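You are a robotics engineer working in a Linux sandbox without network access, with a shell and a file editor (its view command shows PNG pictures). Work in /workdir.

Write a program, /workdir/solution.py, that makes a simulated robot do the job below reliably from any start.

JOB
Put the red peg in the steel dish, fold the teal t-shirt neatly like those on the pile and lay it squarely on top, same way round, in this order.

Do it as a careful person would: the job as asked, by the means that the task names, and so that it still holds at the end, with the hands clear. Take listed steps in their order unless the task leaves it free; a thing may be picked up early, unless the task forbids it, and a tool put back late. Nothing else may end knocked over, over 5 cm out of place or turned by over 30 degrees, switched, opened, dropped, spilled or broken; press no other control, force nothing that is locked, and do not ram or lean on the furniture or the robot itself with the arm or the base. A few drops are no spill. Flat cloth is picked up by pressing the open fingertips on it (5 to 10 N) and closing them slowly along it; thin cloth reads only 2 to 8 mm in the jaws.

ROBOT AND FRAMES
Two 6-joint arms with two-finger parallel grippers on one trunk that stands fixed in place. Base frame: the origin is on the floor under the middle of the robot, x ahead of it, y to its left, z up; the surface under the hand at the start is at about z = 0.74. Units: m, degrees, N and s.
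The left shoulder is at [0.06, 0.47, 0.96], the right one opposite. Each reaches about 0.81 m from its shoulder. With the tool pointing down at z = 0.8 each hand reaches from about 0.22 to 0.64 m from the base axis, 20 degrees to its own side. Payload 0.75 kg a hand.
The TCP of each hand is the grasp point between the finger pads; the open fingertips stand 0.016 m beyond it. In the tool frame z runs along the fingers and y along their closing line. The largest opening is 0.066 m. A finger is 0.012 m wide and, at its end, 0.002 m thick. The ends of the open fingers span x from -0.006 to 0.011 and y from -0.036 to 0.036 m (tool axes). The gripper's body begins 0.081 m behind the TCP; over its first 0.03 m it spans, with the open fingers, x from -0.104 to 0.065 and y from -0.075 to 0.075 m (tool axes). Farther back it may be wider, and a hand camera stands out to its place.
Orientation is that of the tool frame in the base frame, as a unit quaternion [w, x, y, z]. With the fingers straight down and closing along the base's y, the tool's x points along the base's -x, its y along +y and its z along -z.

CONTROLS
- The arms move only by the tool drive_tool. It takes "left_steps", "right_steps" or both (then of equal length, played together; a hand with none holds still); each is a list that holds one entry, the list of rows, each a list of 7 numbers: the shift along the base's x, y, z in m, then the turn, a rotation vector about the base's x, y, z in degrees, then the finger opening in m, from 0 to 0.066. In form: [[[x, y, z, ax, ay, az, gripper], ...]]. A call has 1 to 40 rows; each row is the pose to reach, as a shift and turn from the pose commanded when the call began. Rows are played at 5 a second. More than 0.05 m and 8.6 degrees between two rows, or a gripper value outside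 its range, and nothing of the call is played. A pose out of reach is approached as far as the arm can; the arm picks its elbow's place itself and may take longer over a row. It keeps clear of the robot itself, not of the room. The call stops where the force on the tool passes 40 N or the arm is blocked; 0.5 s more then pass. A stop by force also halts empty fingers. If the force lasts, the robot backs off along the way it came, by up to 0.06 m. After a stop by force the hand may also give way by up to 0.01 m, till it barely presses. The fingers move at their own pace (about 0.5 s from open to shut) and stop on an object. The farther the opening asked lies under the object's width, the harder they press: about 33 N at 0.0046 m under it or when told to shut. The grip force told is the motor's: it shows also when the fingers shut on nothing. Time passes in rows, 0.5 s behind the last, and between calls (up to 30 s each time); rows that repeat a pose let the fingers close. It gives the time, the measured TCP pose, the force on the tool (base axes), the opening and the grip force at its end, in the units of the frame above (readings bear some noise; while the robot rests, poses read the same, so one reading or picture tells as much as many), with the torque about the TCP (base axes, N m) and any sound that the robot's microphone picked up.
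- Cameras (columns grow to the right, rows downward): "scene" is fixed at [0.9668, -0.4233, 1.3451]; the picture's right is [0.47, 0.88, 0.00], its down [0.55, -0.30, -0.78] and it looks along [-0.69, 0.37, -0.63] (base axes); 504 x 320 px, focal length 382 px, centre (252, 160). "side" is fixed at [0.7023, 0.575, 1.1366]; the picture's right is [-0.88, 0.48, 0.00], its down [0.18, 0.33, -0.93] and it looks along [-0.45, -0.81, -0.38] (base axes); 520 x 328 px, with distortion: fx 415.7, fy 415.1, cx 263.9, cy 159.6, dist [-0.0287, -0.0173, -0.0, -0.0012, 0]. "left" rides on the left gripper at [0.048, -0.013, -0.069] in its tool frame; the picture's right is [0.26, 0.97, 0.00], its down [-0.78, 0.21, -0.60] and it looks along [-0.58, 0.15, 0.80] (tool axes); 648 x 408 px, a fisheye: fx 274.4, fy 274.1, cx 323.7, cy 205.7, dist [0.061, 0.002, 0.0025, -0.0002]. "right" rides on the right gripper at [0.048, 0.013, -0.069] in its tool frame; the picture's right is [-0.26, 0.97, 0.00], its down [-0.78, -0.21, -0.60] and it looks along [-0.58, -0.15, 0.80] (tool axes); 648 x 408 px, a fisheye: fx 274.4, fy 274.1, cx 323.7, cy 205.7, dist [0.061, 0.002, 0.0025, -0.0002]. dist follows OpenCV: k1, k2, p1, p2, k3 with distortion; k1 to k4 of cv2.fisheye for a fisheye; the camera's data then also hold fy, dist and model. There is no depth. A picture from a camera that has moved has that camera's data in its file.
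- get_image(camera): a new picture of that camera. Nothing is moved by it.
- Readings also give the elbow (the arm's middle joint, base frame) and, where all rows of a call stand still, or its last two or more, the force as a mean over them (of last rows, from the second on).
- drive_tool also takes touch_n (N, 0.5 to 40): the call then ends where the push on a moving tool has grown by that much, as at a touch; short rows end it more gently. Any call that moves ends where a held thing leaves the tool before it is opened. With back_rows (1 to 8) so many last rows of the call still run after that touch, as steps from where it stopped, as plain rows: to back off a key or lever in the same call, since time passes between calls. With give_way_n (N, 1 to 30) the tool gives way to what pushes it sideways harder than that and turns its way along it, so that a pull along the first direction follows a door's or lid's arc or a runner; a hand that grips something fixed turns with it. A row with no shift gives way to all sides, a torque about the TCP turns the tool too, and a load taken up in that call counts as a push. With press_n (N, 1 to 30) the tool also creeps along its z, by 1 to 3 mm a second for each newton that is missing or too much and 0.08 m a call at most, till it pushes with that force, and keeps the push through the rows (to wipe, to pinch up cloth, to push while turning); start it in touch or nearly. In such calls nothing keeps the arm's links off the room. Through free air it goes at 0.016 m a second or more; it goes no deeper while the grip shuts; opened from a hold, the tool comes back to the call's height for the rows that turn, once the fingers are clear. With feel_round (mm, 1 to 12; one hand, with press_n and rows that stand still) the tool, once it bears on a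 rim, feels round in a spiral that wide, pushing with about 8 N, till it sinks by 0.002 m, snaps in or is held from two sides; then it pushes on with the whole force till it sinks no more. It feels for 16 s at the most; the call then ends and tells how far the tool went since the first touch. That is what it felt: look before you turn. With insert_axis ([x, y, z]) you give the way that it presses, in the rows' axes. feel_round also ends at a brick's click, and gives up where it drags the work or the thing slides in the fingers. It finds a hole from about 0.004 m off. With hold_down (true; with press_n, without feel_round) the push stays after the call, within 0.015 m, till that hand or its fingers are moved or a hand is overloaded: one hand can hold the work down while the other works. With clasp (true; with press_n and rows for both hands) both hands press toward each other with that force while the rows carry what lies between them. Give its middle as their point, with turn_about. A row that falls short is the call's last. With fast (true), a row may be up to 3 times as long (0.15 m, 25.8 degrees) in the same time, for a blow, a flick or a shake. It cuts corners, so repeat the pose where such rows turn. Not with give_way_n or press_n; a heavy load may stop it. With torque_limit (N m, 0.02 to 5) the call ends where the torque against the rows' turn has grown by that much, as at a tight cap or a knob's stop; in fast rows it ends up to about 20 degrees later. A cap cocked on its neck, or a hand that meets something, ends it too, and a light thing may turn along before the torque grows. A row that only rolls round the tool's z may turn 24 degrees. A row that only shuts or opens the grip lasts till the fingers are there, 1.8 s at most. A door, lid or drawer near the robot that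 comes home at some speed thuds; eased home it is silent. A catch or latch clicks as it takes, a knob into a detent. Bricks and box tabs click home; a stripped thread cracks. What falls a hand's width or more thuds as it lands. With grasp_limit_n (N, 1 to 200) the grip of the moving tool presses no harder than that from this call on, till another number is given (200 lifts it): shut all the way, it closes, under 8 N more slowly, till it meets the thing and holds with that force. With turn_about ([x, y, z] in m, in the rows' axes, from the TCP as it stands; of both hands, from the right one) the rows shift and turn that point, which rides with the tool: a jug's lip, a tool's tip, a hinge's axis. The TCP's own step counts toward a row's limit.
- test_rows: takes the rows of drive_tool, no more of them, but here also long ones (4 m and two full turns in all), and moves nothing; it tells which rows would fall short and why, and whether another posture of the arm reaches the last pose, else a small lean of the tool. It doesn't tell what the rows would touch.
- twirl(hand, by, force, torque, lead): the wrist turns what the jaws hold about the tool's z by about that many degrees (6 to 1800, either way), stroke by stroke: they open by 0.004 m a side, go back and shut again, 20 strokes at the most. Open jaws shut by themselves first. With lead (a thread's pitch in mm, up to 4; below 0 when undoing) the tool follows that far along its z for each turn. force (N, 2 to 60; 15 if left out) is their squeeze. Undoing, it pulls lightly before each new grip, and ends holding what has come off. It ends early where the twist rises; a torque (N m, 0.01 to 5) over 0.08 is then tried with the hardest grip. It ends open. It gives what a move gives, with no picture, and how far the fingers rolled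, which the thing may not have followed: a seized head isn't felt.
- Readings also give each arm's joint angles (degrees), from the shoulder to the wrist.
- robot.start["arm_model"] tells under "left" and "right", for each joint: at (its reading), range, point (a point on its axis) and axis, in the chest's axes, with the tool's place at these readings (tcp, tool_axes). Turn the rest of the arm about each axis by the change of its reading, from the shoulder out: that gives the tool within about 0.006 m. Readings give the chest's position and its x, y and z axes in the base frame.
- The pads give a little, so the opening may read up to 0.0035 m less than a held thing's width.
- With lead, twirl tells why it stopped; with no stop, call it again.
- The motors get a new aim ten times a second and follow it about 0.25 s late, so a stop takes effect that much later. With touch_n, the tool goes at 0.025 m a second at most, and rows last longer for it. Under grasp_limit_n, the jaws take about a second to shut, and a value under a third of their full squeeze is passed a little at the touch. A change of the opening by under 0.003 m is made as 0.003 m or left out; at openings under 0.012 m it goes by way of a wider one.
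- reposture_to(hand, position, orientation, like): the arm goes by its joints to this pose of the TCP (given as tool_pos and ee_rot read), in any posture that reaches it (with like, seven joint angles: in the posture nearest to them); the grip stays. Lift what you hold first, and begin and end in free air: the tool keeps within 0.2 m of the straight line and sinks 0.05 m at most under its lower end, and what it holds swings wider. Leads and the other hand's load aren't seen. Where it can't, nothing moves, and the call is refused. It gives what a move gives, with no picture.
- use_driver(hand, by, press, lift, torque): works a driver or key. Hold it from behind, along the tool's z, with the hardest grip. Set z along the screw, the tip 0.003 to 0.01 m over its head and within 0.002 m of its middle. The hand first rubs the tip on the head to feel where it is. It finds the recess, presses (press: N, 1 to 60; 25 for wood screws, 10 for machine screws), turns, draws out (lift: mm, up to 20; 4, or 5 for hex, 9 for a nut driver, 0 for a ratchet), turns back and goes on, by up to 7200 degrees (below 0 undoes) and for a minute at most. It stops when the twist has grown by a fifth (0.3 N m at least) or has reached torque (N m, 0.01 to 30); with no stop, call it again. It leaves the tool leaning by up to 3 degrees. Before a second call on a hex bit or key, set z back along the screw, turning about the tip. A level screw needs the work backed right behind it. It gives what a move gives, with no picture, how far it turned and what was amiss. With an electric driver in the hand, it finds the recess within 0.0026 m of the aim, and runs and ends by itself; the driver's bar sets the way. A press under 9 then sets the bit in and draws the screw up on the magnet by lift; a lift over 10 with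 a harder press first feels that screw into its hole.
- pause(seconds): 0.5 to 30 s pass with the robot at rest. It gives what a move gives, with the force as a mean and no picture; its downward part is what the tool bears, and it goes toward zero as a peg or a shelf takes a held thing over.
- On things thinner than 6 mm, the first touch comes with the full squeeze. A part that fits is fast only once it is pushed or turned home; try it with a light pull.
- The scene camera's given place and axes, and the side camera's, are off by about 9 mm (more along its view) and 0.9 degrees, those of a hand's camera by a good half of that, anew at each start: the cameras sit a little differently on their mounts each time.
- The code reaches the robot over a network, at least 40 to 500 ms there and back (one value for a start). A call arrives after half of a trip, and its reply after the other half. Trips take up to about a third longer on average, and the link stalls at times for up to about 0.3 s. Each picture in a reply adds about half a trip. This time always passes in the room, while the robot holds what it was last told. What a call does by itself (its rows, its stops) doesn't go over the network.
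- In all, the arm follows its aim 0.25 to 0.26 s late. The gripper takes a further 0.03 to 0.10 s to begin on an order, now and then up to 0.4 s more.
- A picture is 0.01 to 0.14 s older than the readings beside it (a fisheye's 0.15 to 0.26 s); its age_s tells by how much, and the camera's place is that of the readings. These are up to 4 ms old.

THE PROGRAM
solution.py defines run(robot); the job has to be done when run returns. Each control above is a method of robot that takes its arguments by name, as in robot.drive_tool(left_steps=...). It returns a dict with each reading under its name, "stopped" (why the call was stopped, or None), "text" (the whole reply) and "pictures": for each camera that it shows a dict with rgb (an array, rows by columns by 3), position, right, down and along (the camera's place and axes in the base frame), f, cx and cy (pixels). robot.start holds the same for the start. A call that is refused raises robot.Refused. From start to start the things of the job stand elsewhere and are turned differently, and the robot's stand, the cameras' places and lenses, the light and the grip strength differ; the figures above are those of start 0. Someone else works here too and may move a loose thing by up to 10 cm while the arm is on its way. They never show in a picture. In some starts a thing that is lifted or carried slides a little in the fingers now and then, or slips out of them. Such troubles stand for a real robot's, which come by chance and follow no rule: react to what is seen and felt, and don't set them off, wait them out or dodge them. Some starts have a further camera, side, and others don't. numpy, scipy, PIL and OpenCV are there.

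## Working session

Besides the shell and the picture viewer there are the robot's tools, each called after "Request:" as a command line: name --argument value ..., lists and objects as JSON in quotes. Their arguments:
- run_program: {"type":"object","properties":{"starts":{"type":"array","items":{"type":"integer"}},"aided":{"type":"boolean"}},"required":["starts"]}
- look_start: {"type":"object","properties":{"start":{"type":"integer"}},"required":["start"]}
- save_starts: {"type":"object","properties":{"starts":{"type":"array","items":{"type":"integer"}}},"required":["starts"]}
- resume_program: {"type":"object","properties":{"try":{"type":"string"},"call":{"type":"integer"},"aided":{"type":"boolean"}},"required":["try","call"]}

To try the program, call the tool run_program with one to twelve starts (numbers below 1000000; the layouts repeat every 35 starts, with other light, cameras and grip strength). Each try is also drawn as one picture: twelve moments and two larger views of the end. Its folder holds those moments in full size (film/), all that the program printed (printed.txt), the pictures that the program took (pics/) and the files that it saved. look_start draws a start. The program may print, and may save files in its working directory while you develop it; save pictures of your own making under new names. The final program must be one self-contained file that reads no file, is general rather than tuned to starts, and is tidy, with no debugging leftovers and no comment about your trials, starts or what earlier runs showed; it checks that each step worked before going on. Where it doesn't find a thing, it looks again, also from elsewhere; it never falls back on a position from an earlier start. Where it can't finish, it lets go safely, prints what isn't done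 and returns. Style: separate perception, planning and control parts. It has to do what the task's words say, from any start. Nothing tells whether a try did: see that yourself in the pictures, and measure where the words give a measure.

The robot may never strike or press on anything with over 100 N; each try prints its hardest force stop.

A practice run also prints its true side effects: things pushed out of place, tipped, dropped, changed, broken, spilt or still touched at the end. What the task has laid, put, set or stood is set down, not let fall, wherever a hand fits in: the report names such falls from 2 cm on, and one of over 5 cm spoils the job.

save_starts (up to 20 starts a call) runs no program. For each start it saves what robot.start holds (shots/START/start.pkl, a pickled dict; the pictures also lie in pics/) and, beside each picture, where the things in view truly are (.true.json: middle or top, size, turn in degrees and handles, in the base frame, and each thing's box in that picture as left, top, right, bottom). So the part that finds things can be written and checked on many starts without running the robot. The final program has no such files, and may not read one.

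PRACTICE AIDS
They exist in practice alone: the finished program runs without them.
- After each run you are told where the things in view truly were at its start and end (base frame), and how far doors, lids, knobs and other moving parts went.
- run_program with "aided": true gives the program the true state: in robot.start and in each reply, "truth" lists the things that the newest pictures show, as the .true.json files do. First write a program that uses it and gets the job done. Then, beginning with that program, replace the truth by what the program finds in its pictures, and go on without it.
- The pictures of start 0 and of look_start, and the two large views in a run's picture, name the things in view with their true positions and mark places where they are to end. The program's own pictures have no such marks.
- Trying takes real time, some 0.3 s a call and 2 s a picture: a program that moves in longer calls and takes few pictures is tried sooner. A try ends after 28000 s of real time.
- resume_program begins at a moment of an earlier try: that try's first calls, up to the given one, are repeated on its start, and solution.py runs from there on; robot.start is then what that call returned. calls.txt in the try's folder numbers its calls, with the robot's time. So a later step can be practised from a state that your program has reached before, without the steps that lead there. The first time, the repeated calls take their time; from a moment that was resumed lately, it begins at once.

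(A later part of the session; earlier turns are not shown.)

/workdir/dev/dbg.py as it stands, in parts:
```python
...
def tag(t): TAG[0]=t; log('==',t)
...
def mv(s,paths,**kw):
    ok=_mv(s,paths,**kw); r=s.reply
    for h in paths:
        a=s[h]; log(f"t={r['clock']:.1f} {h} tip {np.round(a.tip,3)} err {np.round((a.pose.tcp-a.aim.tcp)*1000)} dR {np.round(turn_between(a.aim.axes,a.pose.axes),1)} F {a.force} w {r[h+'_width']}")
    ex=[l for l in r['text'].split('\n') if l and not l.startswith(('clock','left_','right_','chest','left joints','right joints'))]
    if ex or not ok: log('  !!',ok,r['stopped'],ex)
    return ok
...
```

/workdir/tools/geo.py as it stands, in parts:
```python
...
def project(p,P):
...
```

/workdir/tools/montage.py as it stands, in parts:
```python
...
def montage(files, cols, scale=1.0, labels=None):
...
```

Request:
run_program --starts '[0,3,6,7,9,11,4,1]' --aided true

```text
start 0: the program ran to its end; ended at 142 s after 77 calls; force stops 1, the hardest at 45 N; side effects: none; picture: runs/009_start0/film.png
truly, at the start (base frame, m): red peg middle [0.318, -0.205, 0.748], turned -177.0 degrees; tee dish top [0.56, -0.35, 0.744], turned -90.0 degrees; teal t-shirt middle [0.492, 0.151, 0.742], its own corners (two of the hem, then the upper outer ends) [[0.312, -0.07, 0.742], [0.225, 0.252, 0.742], [0.537, 0.425, 0.743], [0.668, -0.062, 0.743]], the middle of its top edge [0.688, 0.204, 0.742], 100% lying open; folded orange t-shirt middle [0.345, -0.433, 0.792], turned -87.0 degrees; folded yellow t-shirt middle [0.358, -0.431, 0.771], turned -86.0 degrees; steel dish middle [0.56, -0.35, 0.754], turned -90.0 degrees; folded red t-shirt middle [0.351, -0.428, 0.75], turned -89.0 degrees; red peg box middle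 [0.43, -0.605, 0.755], turned -3.0 degrees; yellow laundry soap middle [0.295, -0.605, 0.755], turned 3.0 degrees; green starch box middle [0.42, -0.7, 0.756], turned 1.0 degrees; purple whitener bottle middle [0.53, -0.71, 0.775], turned -90.0 degrees
truly, at the end (base frame, m): red peg middle [0.318, -0.205, 0.748], turned -177.0 degrees; tee dish top [0.56, -0.35, 0.744], turned -90.0 degrees; teal t-shirt middle [0.402, -0.023, 0.754], its own corners (two of the hem, then the upper outer ends) [[0.517, -0.027, 0.744], [0.485, 0.08, 0.755], [0.413, -0.095, 0.756], [0.421, 0.037, 0.757]], the middle of its top edge [0.51, -0.014, 0.742], 25% lying open; folded orange t-shirt middle [0.345, -0.433, 0.792], turned -87.0 degrees; folded yellow t-shirt middle [0.358, -0.431, 0.771], turned -86.0 degrees; steel dish middle [0.56, -0.35, 0.754], turned -90.0 degrees; folded red t-shirt middle [0.351, -0.428, 0.75], turned -89.0 degrees; green key cap middle [0.37, 0.485, 0.75], turned 180.0 degrees; silver key cap middle [0.295, 0.485, 0.75], turned 180.0 degrees

start 3: the program ran to its end; ended at 112 s after 77 calls; force stops 1, the hardest at 46 N; side effects: none; picture: runs/009_start3/film.png
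truly, at the start (base frame, m): red peg middle [0.437, -0.194, 0.748], turned 38.0 degrees; tee dish top [0.56, -0.35, 0.744], turned -90.0 degrees; teal t-shirt middle [0.517, 0.13, 0.742], its own corners (two of the hem, then the upper outer ends) [[0.31, -0.066, 0.742], [0.265, 0.264, 0.742], [0.597, 0.395, 0.743], [0.665, -0.105, 0.743]], the middle of its top edge [0.718, 0.157, 0.742], 100% lying open; folded orange t-shirt middle [0.342, -0.424, 0.792], turned -88.0 degrees; folded yellow t-shirt middle [0.355, -0.423, 0.771], turned -87.0 degrees; folded red t-shirt middle [0.347, -0.42, 0.75], turned -90.0 degrees; steel dish middle [0.56, -0.35, 0.754], turned -90.0 degrees
truly, at the end (base frame, m): red peg middle [0.437, -0.194, 0.748], turned 38.0 degrees; tee dish top [0.56, -0.35, 0.744], turned -90.0 degrees; teal t-shirt middle [0.406, -0.019, 0.752], its own corners (two of the hem, then the upper outer ends) [[0.51, -0.035, 0.768], [0.468, 0.07, 0.763], [0.438, -0.054, 0.746], [0.488, -0.188, 0.757]], the middle of its top edge [0.507, 0.056, 0.742], 37% lying open; folded orange t-shirt middle [0.342, -0.424, 0.792], turned -88.0 degrees; folded yellow t-shirt middle [0.355, -0.423, 0.771], turned -87.0 degrees; folded red t-shirt middle [0.347, -0.42, 0.75], turned -90.0 degrees; steel dish middle [0.56, -0.35, 0.754], turned -90.0 degrees; green key cap middle [0.37, 0.485, 0.75], turned 180.0 degrees; silver key cap middle [0.295, 0.485, 0.75], turned 180.0 degrees

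start 6: the program ran to its end; ended at 115 s after 77 calls; force stops 0; side effects: none; picture: runs/009_start6/film.png
truly, at the start (base frame, m): red peg middle [0.283, -0.172, 0.748], turned -126.0 degrees; tee dish top [0.56, -0.35, 0.744], turned -90.0 degrees; teal t-shirt middle [0.493, 0.182, 0.742], its own corners (two of the hem, then the upper outer ends) [[0.288, -0.016, 0.742], [0.24, 0.314, 0.742], [0.571, 0.448, 0.743], [0.643, -0.052, 0.743]], the middle of its top edge [0.694, 0.211, 0.742], 100% lying open; folded orange t-shirt middle [0.343, -0.39, 0.792], turned -87.0 degrees; folded yellow t-shirt middle [0.356, -0.388, 0.771], turned -86.0 degrees; folded red t-shirt middle [0.349, -0.385, 0.75], turned -88.0 degrees; steel dish middle [0.56, -0.35, 0.754], turned -90.0 degrees; yellow laundry soap middle [0.295, -0.605, 0.755], turned 3.0 degrees; red peg box middle [0.43, -0.605, 0.755], turned -3.0 degrees
truly, at the end (base frame, m): red peg middle [0.282, -0.172, 0.748], turned -126.0 degrees; tee dish top [0.56, -0.35, 0.744], turned -90.0 degrees; teal t-shirt middle [0.409, -0.014, 0.754], its own corners (two of the hem, then the upper outer ends) [[0.514, -0.077, 0.764], [0.445, 0.12, 0.752], [0.43, -0.067, 0.76], [0.431, 0.052, 0.759]], the middle of its top edge [0.523, 0.005, 0.742], 29% lying open; folded orange t-shirt middle [0.343, -0.39, 0.792], turned -87.0 degrees; folded yellow t-shirt middle [0.356, -0.388, 0.771], turned -86.0 degrees; folded red t-shirt middle [0.349, -0.385, 0.75], turned -88.0 degrees; steel dish middle [0.56, -0.35, 0.754], turned -90.0 degrees; green key cap middle [0.37, 0.485, 0.75], turned 180.0 degrees; silver key cap middle [0.295, 0.485, 0.75], turned 180.0 degrees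; silver key cap middle [0.37, 0.54, 0.75], turned -180.0 degrees; black display block middle [0.465, 0.54, 0.746], turned -90.0 degrees

start 7: the program ran to its end; ended at 124 s after 77 calls; force stops 2, the hardest at 52 N; side effects: none; picture: runs/009_start7/film.png
truly, at the start (base frame, m): red peg middle [0.386, -0.184, 0.748], turned 26.0 degrees; tee dish top [0.51, -0.35, 0.744], turned -90.0 degrees; teal t-shirt middle [0.453, 0.11, 0.742], its own corners (two of the hem, then the upper outer ends) [[0.254, -0.095, 0.742], [0.196, 0.233, 0.742], [0.522, 0.378, 0.743], [0.61, -0.118, 0.743]], the middle of its top edge [0.653, 0.145, 0.742], 100% lying open; folded orange t-shirt middle [0.302, -0.422, 0.792], turned -91.0 degrees; folded yellow t-shirt middle [0.313, -0.425, 0.771], turned -90.0 degrees; steel dish middle [0.51, -0.35, 0.754], turned -90.0 degrees; folded red t-shirt middle [0.306, -0.421, 0.75], turned -93.0 degrees; red peg box middle [0.38, -0.605, 0.755], turned -3.0 degrees; yellow laundry soap middle [0.245, -0.605, 0.755], turned 3.0 degrees
truly, at the end (base frame, m): red peg middle [0.386, -0.184, 0.748], turned 26.0 degrees; tee dish top [0.51, -0.35, 0.744], turned -90.0 degrees; teal t-shirt middle [0.411, -0.009, 0.754], its own corners (two of the hem, then the upper outer ends) [[0.525, -0.061, 0.755], [0.449, 0.105, 0.755], [0.447, -0.027, 0.762], [0.447, 0.052, 0.759]], the middle of its top edge [0.529, 0.017, 0.742], 29% lying open; steel dish middle [0.51, -0.35, 0.754], turned -90.0 degrees; folded orange t-shirt middle [0.302, -0.422, 0.792], turned -91.0 degrees; folded yellow t-shirt middle [0.313, -0.425, 0.771], turned -90.0 degrees; folded red t-shirt middle [0.306, -0.421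, 0.75], turned -93.0 degrees; green key cap middle [0.32, 0.485, 0.75], turned 180.0 degrees; silver key cap middle [0.245, 0.485, 0.75], turned 180.0 degrees

start 9: the program ran to its end; ended at 106 s after 77 calls; force stops 1, the hardest at 46 N; side effects: none; picture: runs/009_start9/film.png
truly, at the start (base frame, m): red peg middle [0.332, -0.154, 0.748], turned -148.0 degrees; tee dish top [0.51, -0.3, 0.744], turned -90.0 degrees; teal t-shirt middle [0.438, 0.18, 0.742], its own corners (two of the hem, then the upper outer ends) [[0.222, -0.006, 0.742], [0.193, 0.326, 0.742], [0.531, 0.442, 0.743], [0.574, -0.061, 0.743]], the middle of its top edge [0.64, 0.198, 0.742], 100% lying open; folded orange t-shirt middle [0.297, -0.328, 0.792], turned -95.0 degrees; folded yellow t-shirt middle [0.307, -0.334, 0.771], turned -94.0 degrees; folded red t-shirt middle [0.301, -0.33, 0.75], turned -97.0 degrees; steel dish middle [0.51, -0.3, 0.754], turned -90.0 degrees; red peg box middle [0.38, -0.555, 0.755], turned -3.0 degrees; yellow laundry soap middle [0.245, -0.555, 0.755], turned 3.0 degrees
truly, at the end (base frame, m): red peg middle [0.281, -0.166, 0.748], turned -109.0 degrees; tee dish top [0.51, -0.3, 0.744], turned -90.0 degrees; teal t-shirt middle [0.403, -0.002, 0.75], its own corners (two of the hem, then the upper outer ends) [[0.527, -0.079, 0.749], [0.455, 0.117, 0.755], [0.416, -0.041, 0.756], [0.487, -0.206, 0.741]], the middle of its top edge [0.503, 0.06, 0.742], 43% lying open; folded orange t-shirt middle [0.297, -0.328, 0.792], turned -95.0 degrees; folded yellow t-shirt middle [0.307, -0.334, 0.771], turned -94.0 degrees; folded red t-shirt middle [0.301, -0.33, 0.75], turned -97.0 degrees; steel dish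 middle [0.51, -0.3, 0.754], turned -90.0 degrees; green key cap middle [0.32, 0.535, 0.75], turned 180.0 degrees

start 11: the program ran to its end; ended at 117 s after 77 calls; force stops 2, the hardest at 46 N; side effects: none; picture: runs/009_start11/film.png
truly, at the start (base frame, m): red peg middle [0.444, -0.211, 0.748], turned -60.0 degrees; tee dish top [0.56, -0.35, 0.744], turned -90.0 degrees; teal t-shirt middle [0.471, 0.111, 0.742], its own corners (two of the hem, then the upper outer ends) [[0.265, -0.086, 0.742], [0.219, 0.243, 0.742], [0.55, 0.377, 0.743], [0.62, -0.123, 0.743]], the middle of its top edge [0.672, 0.139, 0.742], 100% lying open; folded orange t-shirt middle [0.344, -0.411, 0.792], turned -87.0 degrees; folded yellow t-shirt middle [0.357, -0.41, 0.771], turned -86.0 degrees; folded red t-shirt middle [0.351, -0.407, 0.75], turned -89.0 degrees; steel dish middle [0.56, -0.35, 0.754], turned -90.0 degrees; red peg box middle [0.43, -0.605, 0.755], turned -3.0 degrees; yellow laundry soap middle [0.295, -0.605, 0.755], turned 3.0 degrees
truly, at the end (base frame, m): red peg middle [0.444, -0.211, 0.748], turned -60.0 degrees; tee dish top [0.56, -0.35, 0.744], turned -90.0 degrees; teal t-shirt middle [0.423, -0.012, 0.752], its own corners (two of the hem, then the upper outer ends) [[0.535, 0.0, 0.762], [0.482, 0.101, 0.753], [0.467, -0.056, 0.754], [0.442, 0.029, 0.759]], the middle of its top edge [0.534, 0.015, 0.742], 30% lying open; folded orange t-shirt middle [0.344, -0.411, 0.792], turned -87.0 degrees; folded yellow t-shirt middle [0.357, -0.41, 0.771], turned -86.0 degrees; folded red t-shirt middle [0.351, -0.407, 0.75], turned -89.0 degrees; steel dish middle [0.56, -0.35, 0.754], turned -90.0 degrees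; green key cap middle [0.37, 0.485, 0.75], turned 180.0 degrees; silver key cap middle [0.295, 0.485, 0.75], turned 180.0 degrees; silver key cap middle [0.37, 0.54, 0.75], turned 180.0 degrees; black display block middle [0.465, 0.54, 0.746], turned -90.0 degrees

start 4: the program ran to its end; ended at 100 s after 77 calls; force stops 2, the hardest at 48 N; side effects: none; picture: runs/009_start4/film.png
truly, at the start (base frame, m): red peg middle [0.341, -0.177, 0.748], turned 46.0 degrees; tee dish top [0.51, -0.35, 0.744], turned -90.0 degrees; teal t-shirt middle [0.431, 0.15, 0.742], its own corners (two of the hem, then the upper outer ends) [[0.219, -0.041, 0.742], [0.183, 0.29, 0.742], [0.518, 0.413, 0.743], [0.573, -0.089, 0.743]], the middle of its top edge [0.633, 0.172, 0.742], 100% lying open; steel dish middle [0.51, -0.35, 0.754], turned -90.0 degrees; folded orange t-shirt middle [0.294, -0.401, 0.792], turned -92.0 degrees; red peg box middle [0.38, -0.605, 0.755], turned -3.0 degrees; folded yellow t-shirt middle [0.305, -0.403, 0.771], turned -91.0 degrees; folded red t-shirt middle [0.298, -0.4, 0.75], turned -93.0 degrees; purple whitener bottle middle [0.48, -0.71, 0.775], turned -90.0 degrees; green starch box middle [0.37, -0.7, 0.756], turned 1.0 degrees; yellow laundry soap middle [0.245, -0.605, 0.755], turned 3.0 degrees; blue detergent bar middle [0.24, -0.7, 0.753], turned -2.0 degrees; leaflet middle [0.714, -0.81, 0.873], turned -90.0 degrees
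truly, at the end (base frame, m): red peg middle [0.341, -0.177, 0.748], turned 46.0 degrees; tee dish top [0.51, -0.35, 0.744], turned -90.0 degrees; teal t-shirt middle [0.347, 0.107, 0.749], its own corners (two of the hem, then the upper outer ends) [[0.397, -0.11, 0.746], [0.217, -0.063, 0.742], [0.323, 0.218, 0.749], [0.338, 0.225, 0.776]], the middle of its top edge [0.337, 0.297, 0.742], 44% lying open; folded orange t-shirt middle [0.294, -0.401, 0.792], turned -92.0 degrees; steel dish middle [0.51, -0.35, 0.754], turned -90.0 degrees; folded yellow t-shirt middle [0.305, -0.403, 0.771], turned -91.0 degrees; folded red t-shirt middle [0.298, -0.4, 0.75], turned -93.0 degrees; green key cap middle [0.32, 0.485, 0.75], turned 180.0 degrees; silver key cap middle [0.245, 0.485, 0.75], turned 180.0 degrees

start 1: the program ran to its end; ended at 108 s after 77 calls; force stops 3, the hardest at 56 N; side effects: none; picture: runs/009_start1/film.png
truly, at the start (base frame, m): red peg middle [0.264, -0.159, 0.748], turned -177.0 degrees; tee dish top [0.56, -0.35, 0.744], turned -90.0 degrees; teal t-shirt middle [0.465, 0.13, 0.742], its own corners (two of the hem, then the upper outer ends) [[0.257, -0.065, 0.742], [0.214, 0.265, 0.742], [0.547, 0.395, 0.743], [0.611, -0.106, 0.743]], the middle of its top edge [0.666, 0.156, 0.742], 100% lying open; folded orange t-shirt middle [0.358, -0.343, 0.792], turned -92.0 degrees; folded yellow t-shirt middle [0.369, -0.346, 0.771], turned -91.0 degrees; folded red t-shirt middle [0.362, -0.342, 0.75], turned -93.0 degrees; steel dish middle [0.56, -0.35, 0.754], turned -90.0 degrees; red peg box middle [0.43, -0.605, 0.755], turned -3.0 degrees; yellow laundry soap middle [0.295, -0.605, 0.755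], turned 3.0 degrees
truly, at the end (base frame, m): red peg middle [0.264, -0.159, 0.748], turned -177.0 degrees; tee dish top [0.56, -0.35, 0.744], turned -90.0 degrees; teal t-shirt middle [0.486, 0.017, 0.751], its own corners (two of the hem, then the upper outer ends) [[0.34, -0.167, 0.743], [0.305, 0.133, 0.748], [0.595, -0.014, 0.751], [0.57, 0.111, 0.762]], the middle of its top edge [0.655, 0.091, 0.742], 50% lying open; folded orange t-shirt middle [0.358, -0.343, 0.792], turned -92.0 degrees; folded yellow t-shirt middle [0.369, -0.346, 0.771], turned -91.0 degrees; folded red t-shirt middle [0.362, -0.342, 0.75], turned -93.0 degrees; steel dish middle [0.56, -0.35, 0.754], turned -90.0 degrees
```

```bash
cd /workdir; cat > tools/top.py <<'E'
import sys,pickle; sys.path.insert(0,'tools')
from geo import *; from montage import montage
# top.py run starts cols scale x0,x1,y0,y1[,z] tag...
def fuse(ps,box,z,res=0.001):
    x0,x1,y0,y1=box; X,Y=np.meshgrid(np.arange(x1,x0,-res),np.arange(y1,y0,-res),indexing='ij'); P=np.stack([X,Y,np.full_like(X,z)],-1)
    best=np.zeros(X.shape); out=np.zeros((*X.shape,3),np.uint8)
    for p in ps:
        uv=project(p,P).astype(np.float32); clear=np.unpackbits(p['clear'])[:408*648].reshape(408,648)
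        d=P-p['position']; w=cv2.remap(clear,uv[...,0],uv[...,1],cv2.INTER_NEAREST)*abs(d[...,2])/np.linalg.norm(d,axis=-1)**2
        im=cv2.remap(p['rgb'],uv[...,0],uv[...,1],cv2.INTER_CUBIC); m=w>best; out[m]=im[m]; best[m]=w[m]
    out=out[:,:,::-1].copy()
    for x in np.arange(np.ceil(x0*10),x1*10)/10:
        for y in np.arange(np.ceil(y0*10),y1*10)/10: cv2.circle(out,(int((y1-y)/res),int((x1-x)/res)),1,(0,0,255),-1)
    return out
if __name__=='__main__':
    run,starts,cols,scale=sys.argv[1],sys.argv[2].split(','),int(sys.argv[3]),float(sys.argv[4]); box=list(map(float,sys.argv[5].split(','))); z=box[4] if len(box)>4 else 0.748
    ims=[];labs=[]
    for s in starts:
        A=pickle.load(open(f'runs/{run}_start{s}/pics.pkl','rb'))
        for t in sys.argv[6:]:
            ims.append(fuse([p for tag,c,p in A if tag==t and c!='scene'],box[:4],z)); labs.append(f'{s} {t}')
    cv2.imwrite('viz/m1.png',montage(ims,cols,scale,labs))
E
ls runs | tail -8; grep -c . runs/009_start*/log.txt; grep -h -A1 '!!' runs/009_start*/log.txt | cut -c1-250 | head -30
```

```text
009_start0
009_start1
009_start11
009_start3
009_start4
009_start6
009_start7
009_start9
runs/009_start0/log.txt:154
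runs/009_start1/log.txt:250
runs/009_start11/log.txt:187
runs/009_start3/log.txt:173
runs/009_start4/log.txt:324
runs/009_start6/log.txt:147
runs/009_start7/log.txt:204
runs/009_start9/log.txt:168
  !! False stopped in row 2 (left hand): the force on the tool passed its limit at 45 N (the readings are from after the stop); the commanded pose is now the measured one ['stops so far: 1, the hardest at 45 N', 'stopped in row 2 (left hand): the for
== near pinch
--
  !! True None ['stops so far: 1, the hardest at 45 N']
== near over
--
  !! True None ['stops so far: 1, the hardest at 45 N']
== near
--
  !! True None ['stops so far: 1, the hardest at 45 N']
  truth {'centre': [0.519, 0.138, 0.744], 'top_z': 0.766, 'own_corners': [[0.623, -0.106, 0.742], [0.377, -0.07, 0.747], [0.562, 0.232, 0.763], [0.749, 0.226, 0.742]], 'lies_open': 0.78, 'neck': [0.509, 0.343, 0.742]}
--
  !! True None ['stops so far: 1, the hardest at 45 N']
t=60.5 left tip [0.372 0.281 0.813] err [ 0. -2.  3.] dR [ 0.1 -0.1 -0.3] F [ 0.7  1.  -8.9] w 0.0
--
  !! True None ['stops so far: 1, the hardest at 45 N']
== slid
--
  !! True None ['stops so far: 1, the hardest at 45 N']
  truth {'centre': [0.381, 0.116, 0.744], 'top_z': 0.765, 'own_corners': [[0.509, -0.115, 0.742], [0.264, -0.107, 0.746], [0.417, 0.215, 0.761], [0.597, 0.231, 0.742]], 'lies_open': 0.76, 'neck': [0.348, 0.32, 0.742]}
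--
  !! True None ['stops so far: 1, the hardest at 45 N']
== far hover
--
  !! True None ['stops so far: 1, the hardest at 45 N']
t=73.2 left tip [0.591 0.194 0.745] err [ 3. -0.  8.] dR [-0.8 -0.9  0.1] F [-23.8   8.5  12.4] w 0.0442
--
  !! True None ['stops so far: 1, the hardest at 45 N']
  bite {'left': 0.0169, 'right': 0.0198}
--
```

```bash
cd /workdir; sed -i "s/'left joints','right joints'))\]/'left joints','right joints','stops so far'))]/" dev/dbg.py; for s in 0 3 6 7 9 11 4 1; do echo "## $s"; grep -E -B2 '!! False' runs/009_start$s/log.txt | grep -v '^--' | sed 's/(the readings.*//' | cut -c1-150; done | head -70; python3 tools/top.py 009 0,3,6,7,9,11,4,1 4 0.8 0.18,0.78,-0.2,0.4 near far
```

```text
## 0
t=38.4 left tip [0.268 0.24  0.742] err [0. 0. 0.] dR [0. 0. 0.] F [ 1.3 -1.7  3.7] w 0.0427
t=38.4 right tip [ 0.309 -0.045  0.741] err [0. 0. 0.] dR [0. 0. 0.] F [3.4 6.5 0.1] w 0.0326
  !! False stopped in row 2 (left hand): the force on the tool passed its limit at 45 N 
## 3
t=28.7 left tip [0.271 0.235 0.745] err [0. 0. 0.] dR [0. 0. 0.] F [ 0.  -0.2  8. ] w 0.0455
t=28.7 right tip [ 0.308 -0.049  0.742] err [0. 0. 0.] dR [0. 0. 0.] F [-5.7 -7.8  0.4] w 0.0448
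  !! False stopped in row 3 (left hand): the force on the tool passed its limit at 46 N 
t=38.4 left tip [0.572 0.217 0.754] err [0. 0. 0.] dR [0. 0. 0.] F [-32.6   7.1   5.9] w 0.0141
t=38.4 right tip [ 0.484 -0.064  0.759] err [0. 0. 0.] dR [0. 0. 0.] F [-23.8 -13.7   4.2] w 0.0141
  !! False None ['left hand out of reach, approached as far as the arm can: row 7 (row 7: joint 2 at its end (1 is at the shoulder); short by 0.016 m 
t=55.1 left tip [0.579 0.187 0.796] err [0. 0. 0.] dR [0. 0. 0.] F [-33.4   9.    5.5] w 0.0655
t=55.1 right tip [ 0.512 -0.092  0.792] err [0. 0. 0.] dR [0. 0. 0.] F [-21.8 -11.8   2.4] w 0.0659
  !! False None ['left hand out of reach, approached as far as the arm can: row 15 (row 15: joint 2 at its end (1 is at the shoulder); short by 0.005 
t=57.1 left tip [0.578 0.187 0.791] err [0. 0. 0.] dR [0. 0. 0.] F [11.7 -3.3  1.6] w 0.0444
t=57.1 right tip [ 0.514 -0.089  0.768] err [0. 0. 0.] dR [0. 0. 0.] F [6.3 3.4 4.3] w 0.0451
  !! False None ['left hand out of reach, approached as far as the arm can: row 1 (row 1: joint 2 at its end (1 is at the shoulder); short by 0.034 m 
t=58.0 left tip [0.578 0.188 0.787] err [0. 0. 0.] dR [0. 0. 0.] F [ 3.2 -1.1  2.2] w 0.0444
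t=58.0 right tip [ 0.514 -0.089  0.761] err [0. 0. 0.] dR [0. 0. 0.] F [-10.8  -8.    4.4] w 0.0451
  !! False None ['left hand out of reach, approached as far as the arm can: row 1 (row 1: joint 2 at its end (1 is at the shoulder); short by 0.006 m 
t=60.3 left tip [0.575 0.192 0.764] err [0. 0. 0.] dR [0. 0. 0.] F [-14.8   3.8   3.5] w 0.0133
t=60.3 right tip [ 0.498 -0.088  0.746] err [0. 0. 0.] dR [0. 0. 0.] F [18.5  8.7  4.4] w 0.0133
  !! False None ['left hand out of reach, approached as far as the arm can: row 5 (row 5: joint 2 at its end (1 is at the shoulder); short by 0.008 m 
t=92.9 left tip [0.266 0.04  0.765] err [0. 0. 0.] dR [0. 0. 0.] F [ 0.8 -3.6  6.6] w 0.0451
t=92.9 right tip [ 0.284 -0.097  0.755] err [0. 0. 0.] dR [0. 0. 0.] F [2.4 3.2 5.4] w 0.0451
  !! False None ["left hand out of reach, approached as far as the arm can: row 2 (row 2: the arm would meet the robot's body; short by 0.01 m and 0.0
## 6
t=92.7 left tip [0.249 0.012 0.797] err [0. 0. 0.] dR [0. 0. 0.] F [ 1.9 -1.4  6.2] w 0.0658
t=92.7 right tip [ 0.29  -0.113  0.793] err [0. 0. 0.] dR [0. 0. 0.] F [3.2 1.6 6.9] w 0.0661
  !! False None ["left hand out of reach, approached as far as the arm can: row 22 (row 22: the arm would meet the robot's body; short by 0.008 m and 
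t=96.0 left tip [0.267 0.043 0.756] err [0. 0. 0.] dR [0. 0. 0.] F [ 1.9 -2.6  6.6] w 0.0455
t=96.0 right tip [ 0.294 -0.118  0.744] err [0. 0. 0.] dR [0. 0. 0.] F [1.3 1.6 8.3] w 0.0447
  !! False None ["left hand out of reach, approached as far as the arm can: row 3 (row 3: the arm would meet the robot's body; short by 0.009 m and 0.
t=105.5 left tip [0.448 0.108 0.765] err [0. 0. 0.] dR [0. 0. 0.] F [-14.4  10.2   4.9] w 0.002
t=105.5 right tip [ 0.499 -0.037  0.766] err [0. 0. 0.] dR [0. 0. 0.] F [-27.2 -15.3   6.7] w 0.0049
  !! False None ['right hand out of reach, approached as far as the arm can: row 16 (row 16: joint 2 at its end (1 is at the shoulder); short by 0.012
t=107.9 left tip [0.452 0.11  0.767] err [0. 0. 0.] dR [0. 0. 0.] F [-16.3  11.4   3.7] w 0.0142
t=107.9 right tip [ 0.507 -0.036  0.773] err [0. 0. 0.] dR [0. 0. 0.] F [-21.2 -11.3   2.6] w 0.0139
  !! False None ['right hand out of reach, approached as far as the arm can: row 5 (row 5: joint 2 at its end (1 is at the shoulder); short by 0.003 m
## 7
t=32.3 left tip [0.28  0.23  0.751] err [0. 0. 0.] dR [0. 0. 0.] F [-1.3  1.2  4.9] w 0.0449
t=32.3 right tip [ 0.326 -0.04   0.747] err [0. 0. 0.] dR [0. 0. 0.] F [0.9 2.9 1.2] w 0.0451
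  !! False stopped in row 3 (left hand): the force on the tool passed its limit at 52 N 
t=34.4 left tip [0.298 0.225 0.748] err [0. 0. 0.] dR [0. 0. 0.] F [ 3.6 -4.7  3. ] w 0.0056
t=34.4 right tip [ 0.342 -0.045  0.745] err [0. 0. 0.] dR [0. 0. 0.] F [6.4 9.4 0.7] w 0.0
  !! False stopped in row 7 (left hand): the force on the tool passed its limit at 45 N 
t=99.5 left tip [0.279 0.004 0.813] err [0. 0. 0.] dR [0. 0. 0.] F [-5.8 15.5  1.6] w 0.0657
t=99.5 right tip [ 0.3   -0.129  0.803] err [0. 0. 0.] dR [0. 0. 0.] F [3.5 2.5 7.1] w 0.0659
  !! False None ['left hand out of reach, approached as far as the arm can: row 21 (row 21: joint 6 at its end (1 is at the shoulder); short by 0.017 
t=103.4 left tip [0.277 0.035 0.76 ] err [0. 0. 0.] dR [0. 0. 0.] F [-1.2  1.5  5.3] w 0.0447
t=103.4 right tip [ 0.297 -0.127  0.747] err [0. 0. 0.] dR [0. 0. 0.] F [ 1.5 -2.9 11.8] w 0.0452
  !! False None ['left hand out of reach, approached as far as the arm can: row 3 (row 3: joint 6 at its end (1 is at the shoulder); short by 0.01 m a
t=114.1 left tip [0.458 0.102 0.792] err [0. 0. 0.] dR [0. 0. 0.] F [-15.3  10.5   3.8] w 0.0018
t=114.1 right tip [ 0.503 -0.039  0.805] err [0. 0. 0.] dR [0. 0. 0.] F [-29.7 -16.7   3.6] w 0.0022
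  !! False None ['right hand out of reach, approached as far as the arm can: row 16 (row 16: joint 2 at its end (1 is at the shoulder); short by 0.03 
t=116.9 left tip [0.462 0.106 0.792] err [0. 0. 0.] dR [0. 0. 0.] F [-15.5  10.5   2.7] w 0.0139
t=116.9 right tip [ 0.505 -0.037  0.81 ] err [0. 0. 0.] dR [0. 0. 0.] F [-14.1  -8.6   2.8] w 0.0143
  !! False None ['right hand out of reach, approached as far as the arm can: row 5 (row 5: joint 2 at its end (1 is at the shoulder); short by 0.01 m 
## 9
t=28.1 left tip [0.276 0.238 0.742] err [0. 0. 0.] dR [0. 0. 0.] F [-1.6  2.8  4.6] w 0.0426
t=28.1 right tip [ 0.307 -0.05   0.741] err [0. 0. 0.] dR [0. 0. 0.] F [-5.1 -3.4  2.9] w 0.0323
  !! False stopped in row 2 (left hand): the force on the tool passed its limit at 46 N 
t=54.4 left tip [0.58  0.205 0.772] err [0. 0. 0.] dR [0. 0. 0.] F [-1.5  0.2  3.1] w 0.0451
t=54.4 right tip [ 0.513 -0.096  0.759] err [0. 0. 0.] dR [0. 0. 0.] F [-1.3 -1.8  5. ] w 0.0451
  !! False None ['left hand out of reach, approached as far as the arm can: row 1 (row 1: joint 2 at its end (1 is at the shoulder); short by 0.017 m 
t=85.3 left tip [0.263 0.013 0.793] err [0. 0. 0.] dR [0. 0. 0.] F [-4.1 12.8  4.6] w 0.0656
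t=85.3 right tip [ 0.297 -0.119  0.793] err [0. 0. 0.] dR [0. 0. 0.] F [1.7 1.8 4.7] w 0.0659
  !! False None ['left hand out of reach, approached as far as the arm can: row 22 (row 22: joint 6 at its end (1 is at the shoulder); short by 0.007 
t=100.2 left tip [0.472 0.095 0.767] err [0. 0. 0.] dR [0. 0. 0.] F [-15.2  10.7   3.7] w 0.0301
t=100.2 right tip [ 0.51  -0.044  0.766] err [0. 0. 0.] dR [0. 0. 0.] F [-25.1 -14.3   6. ] w 0.0298
```

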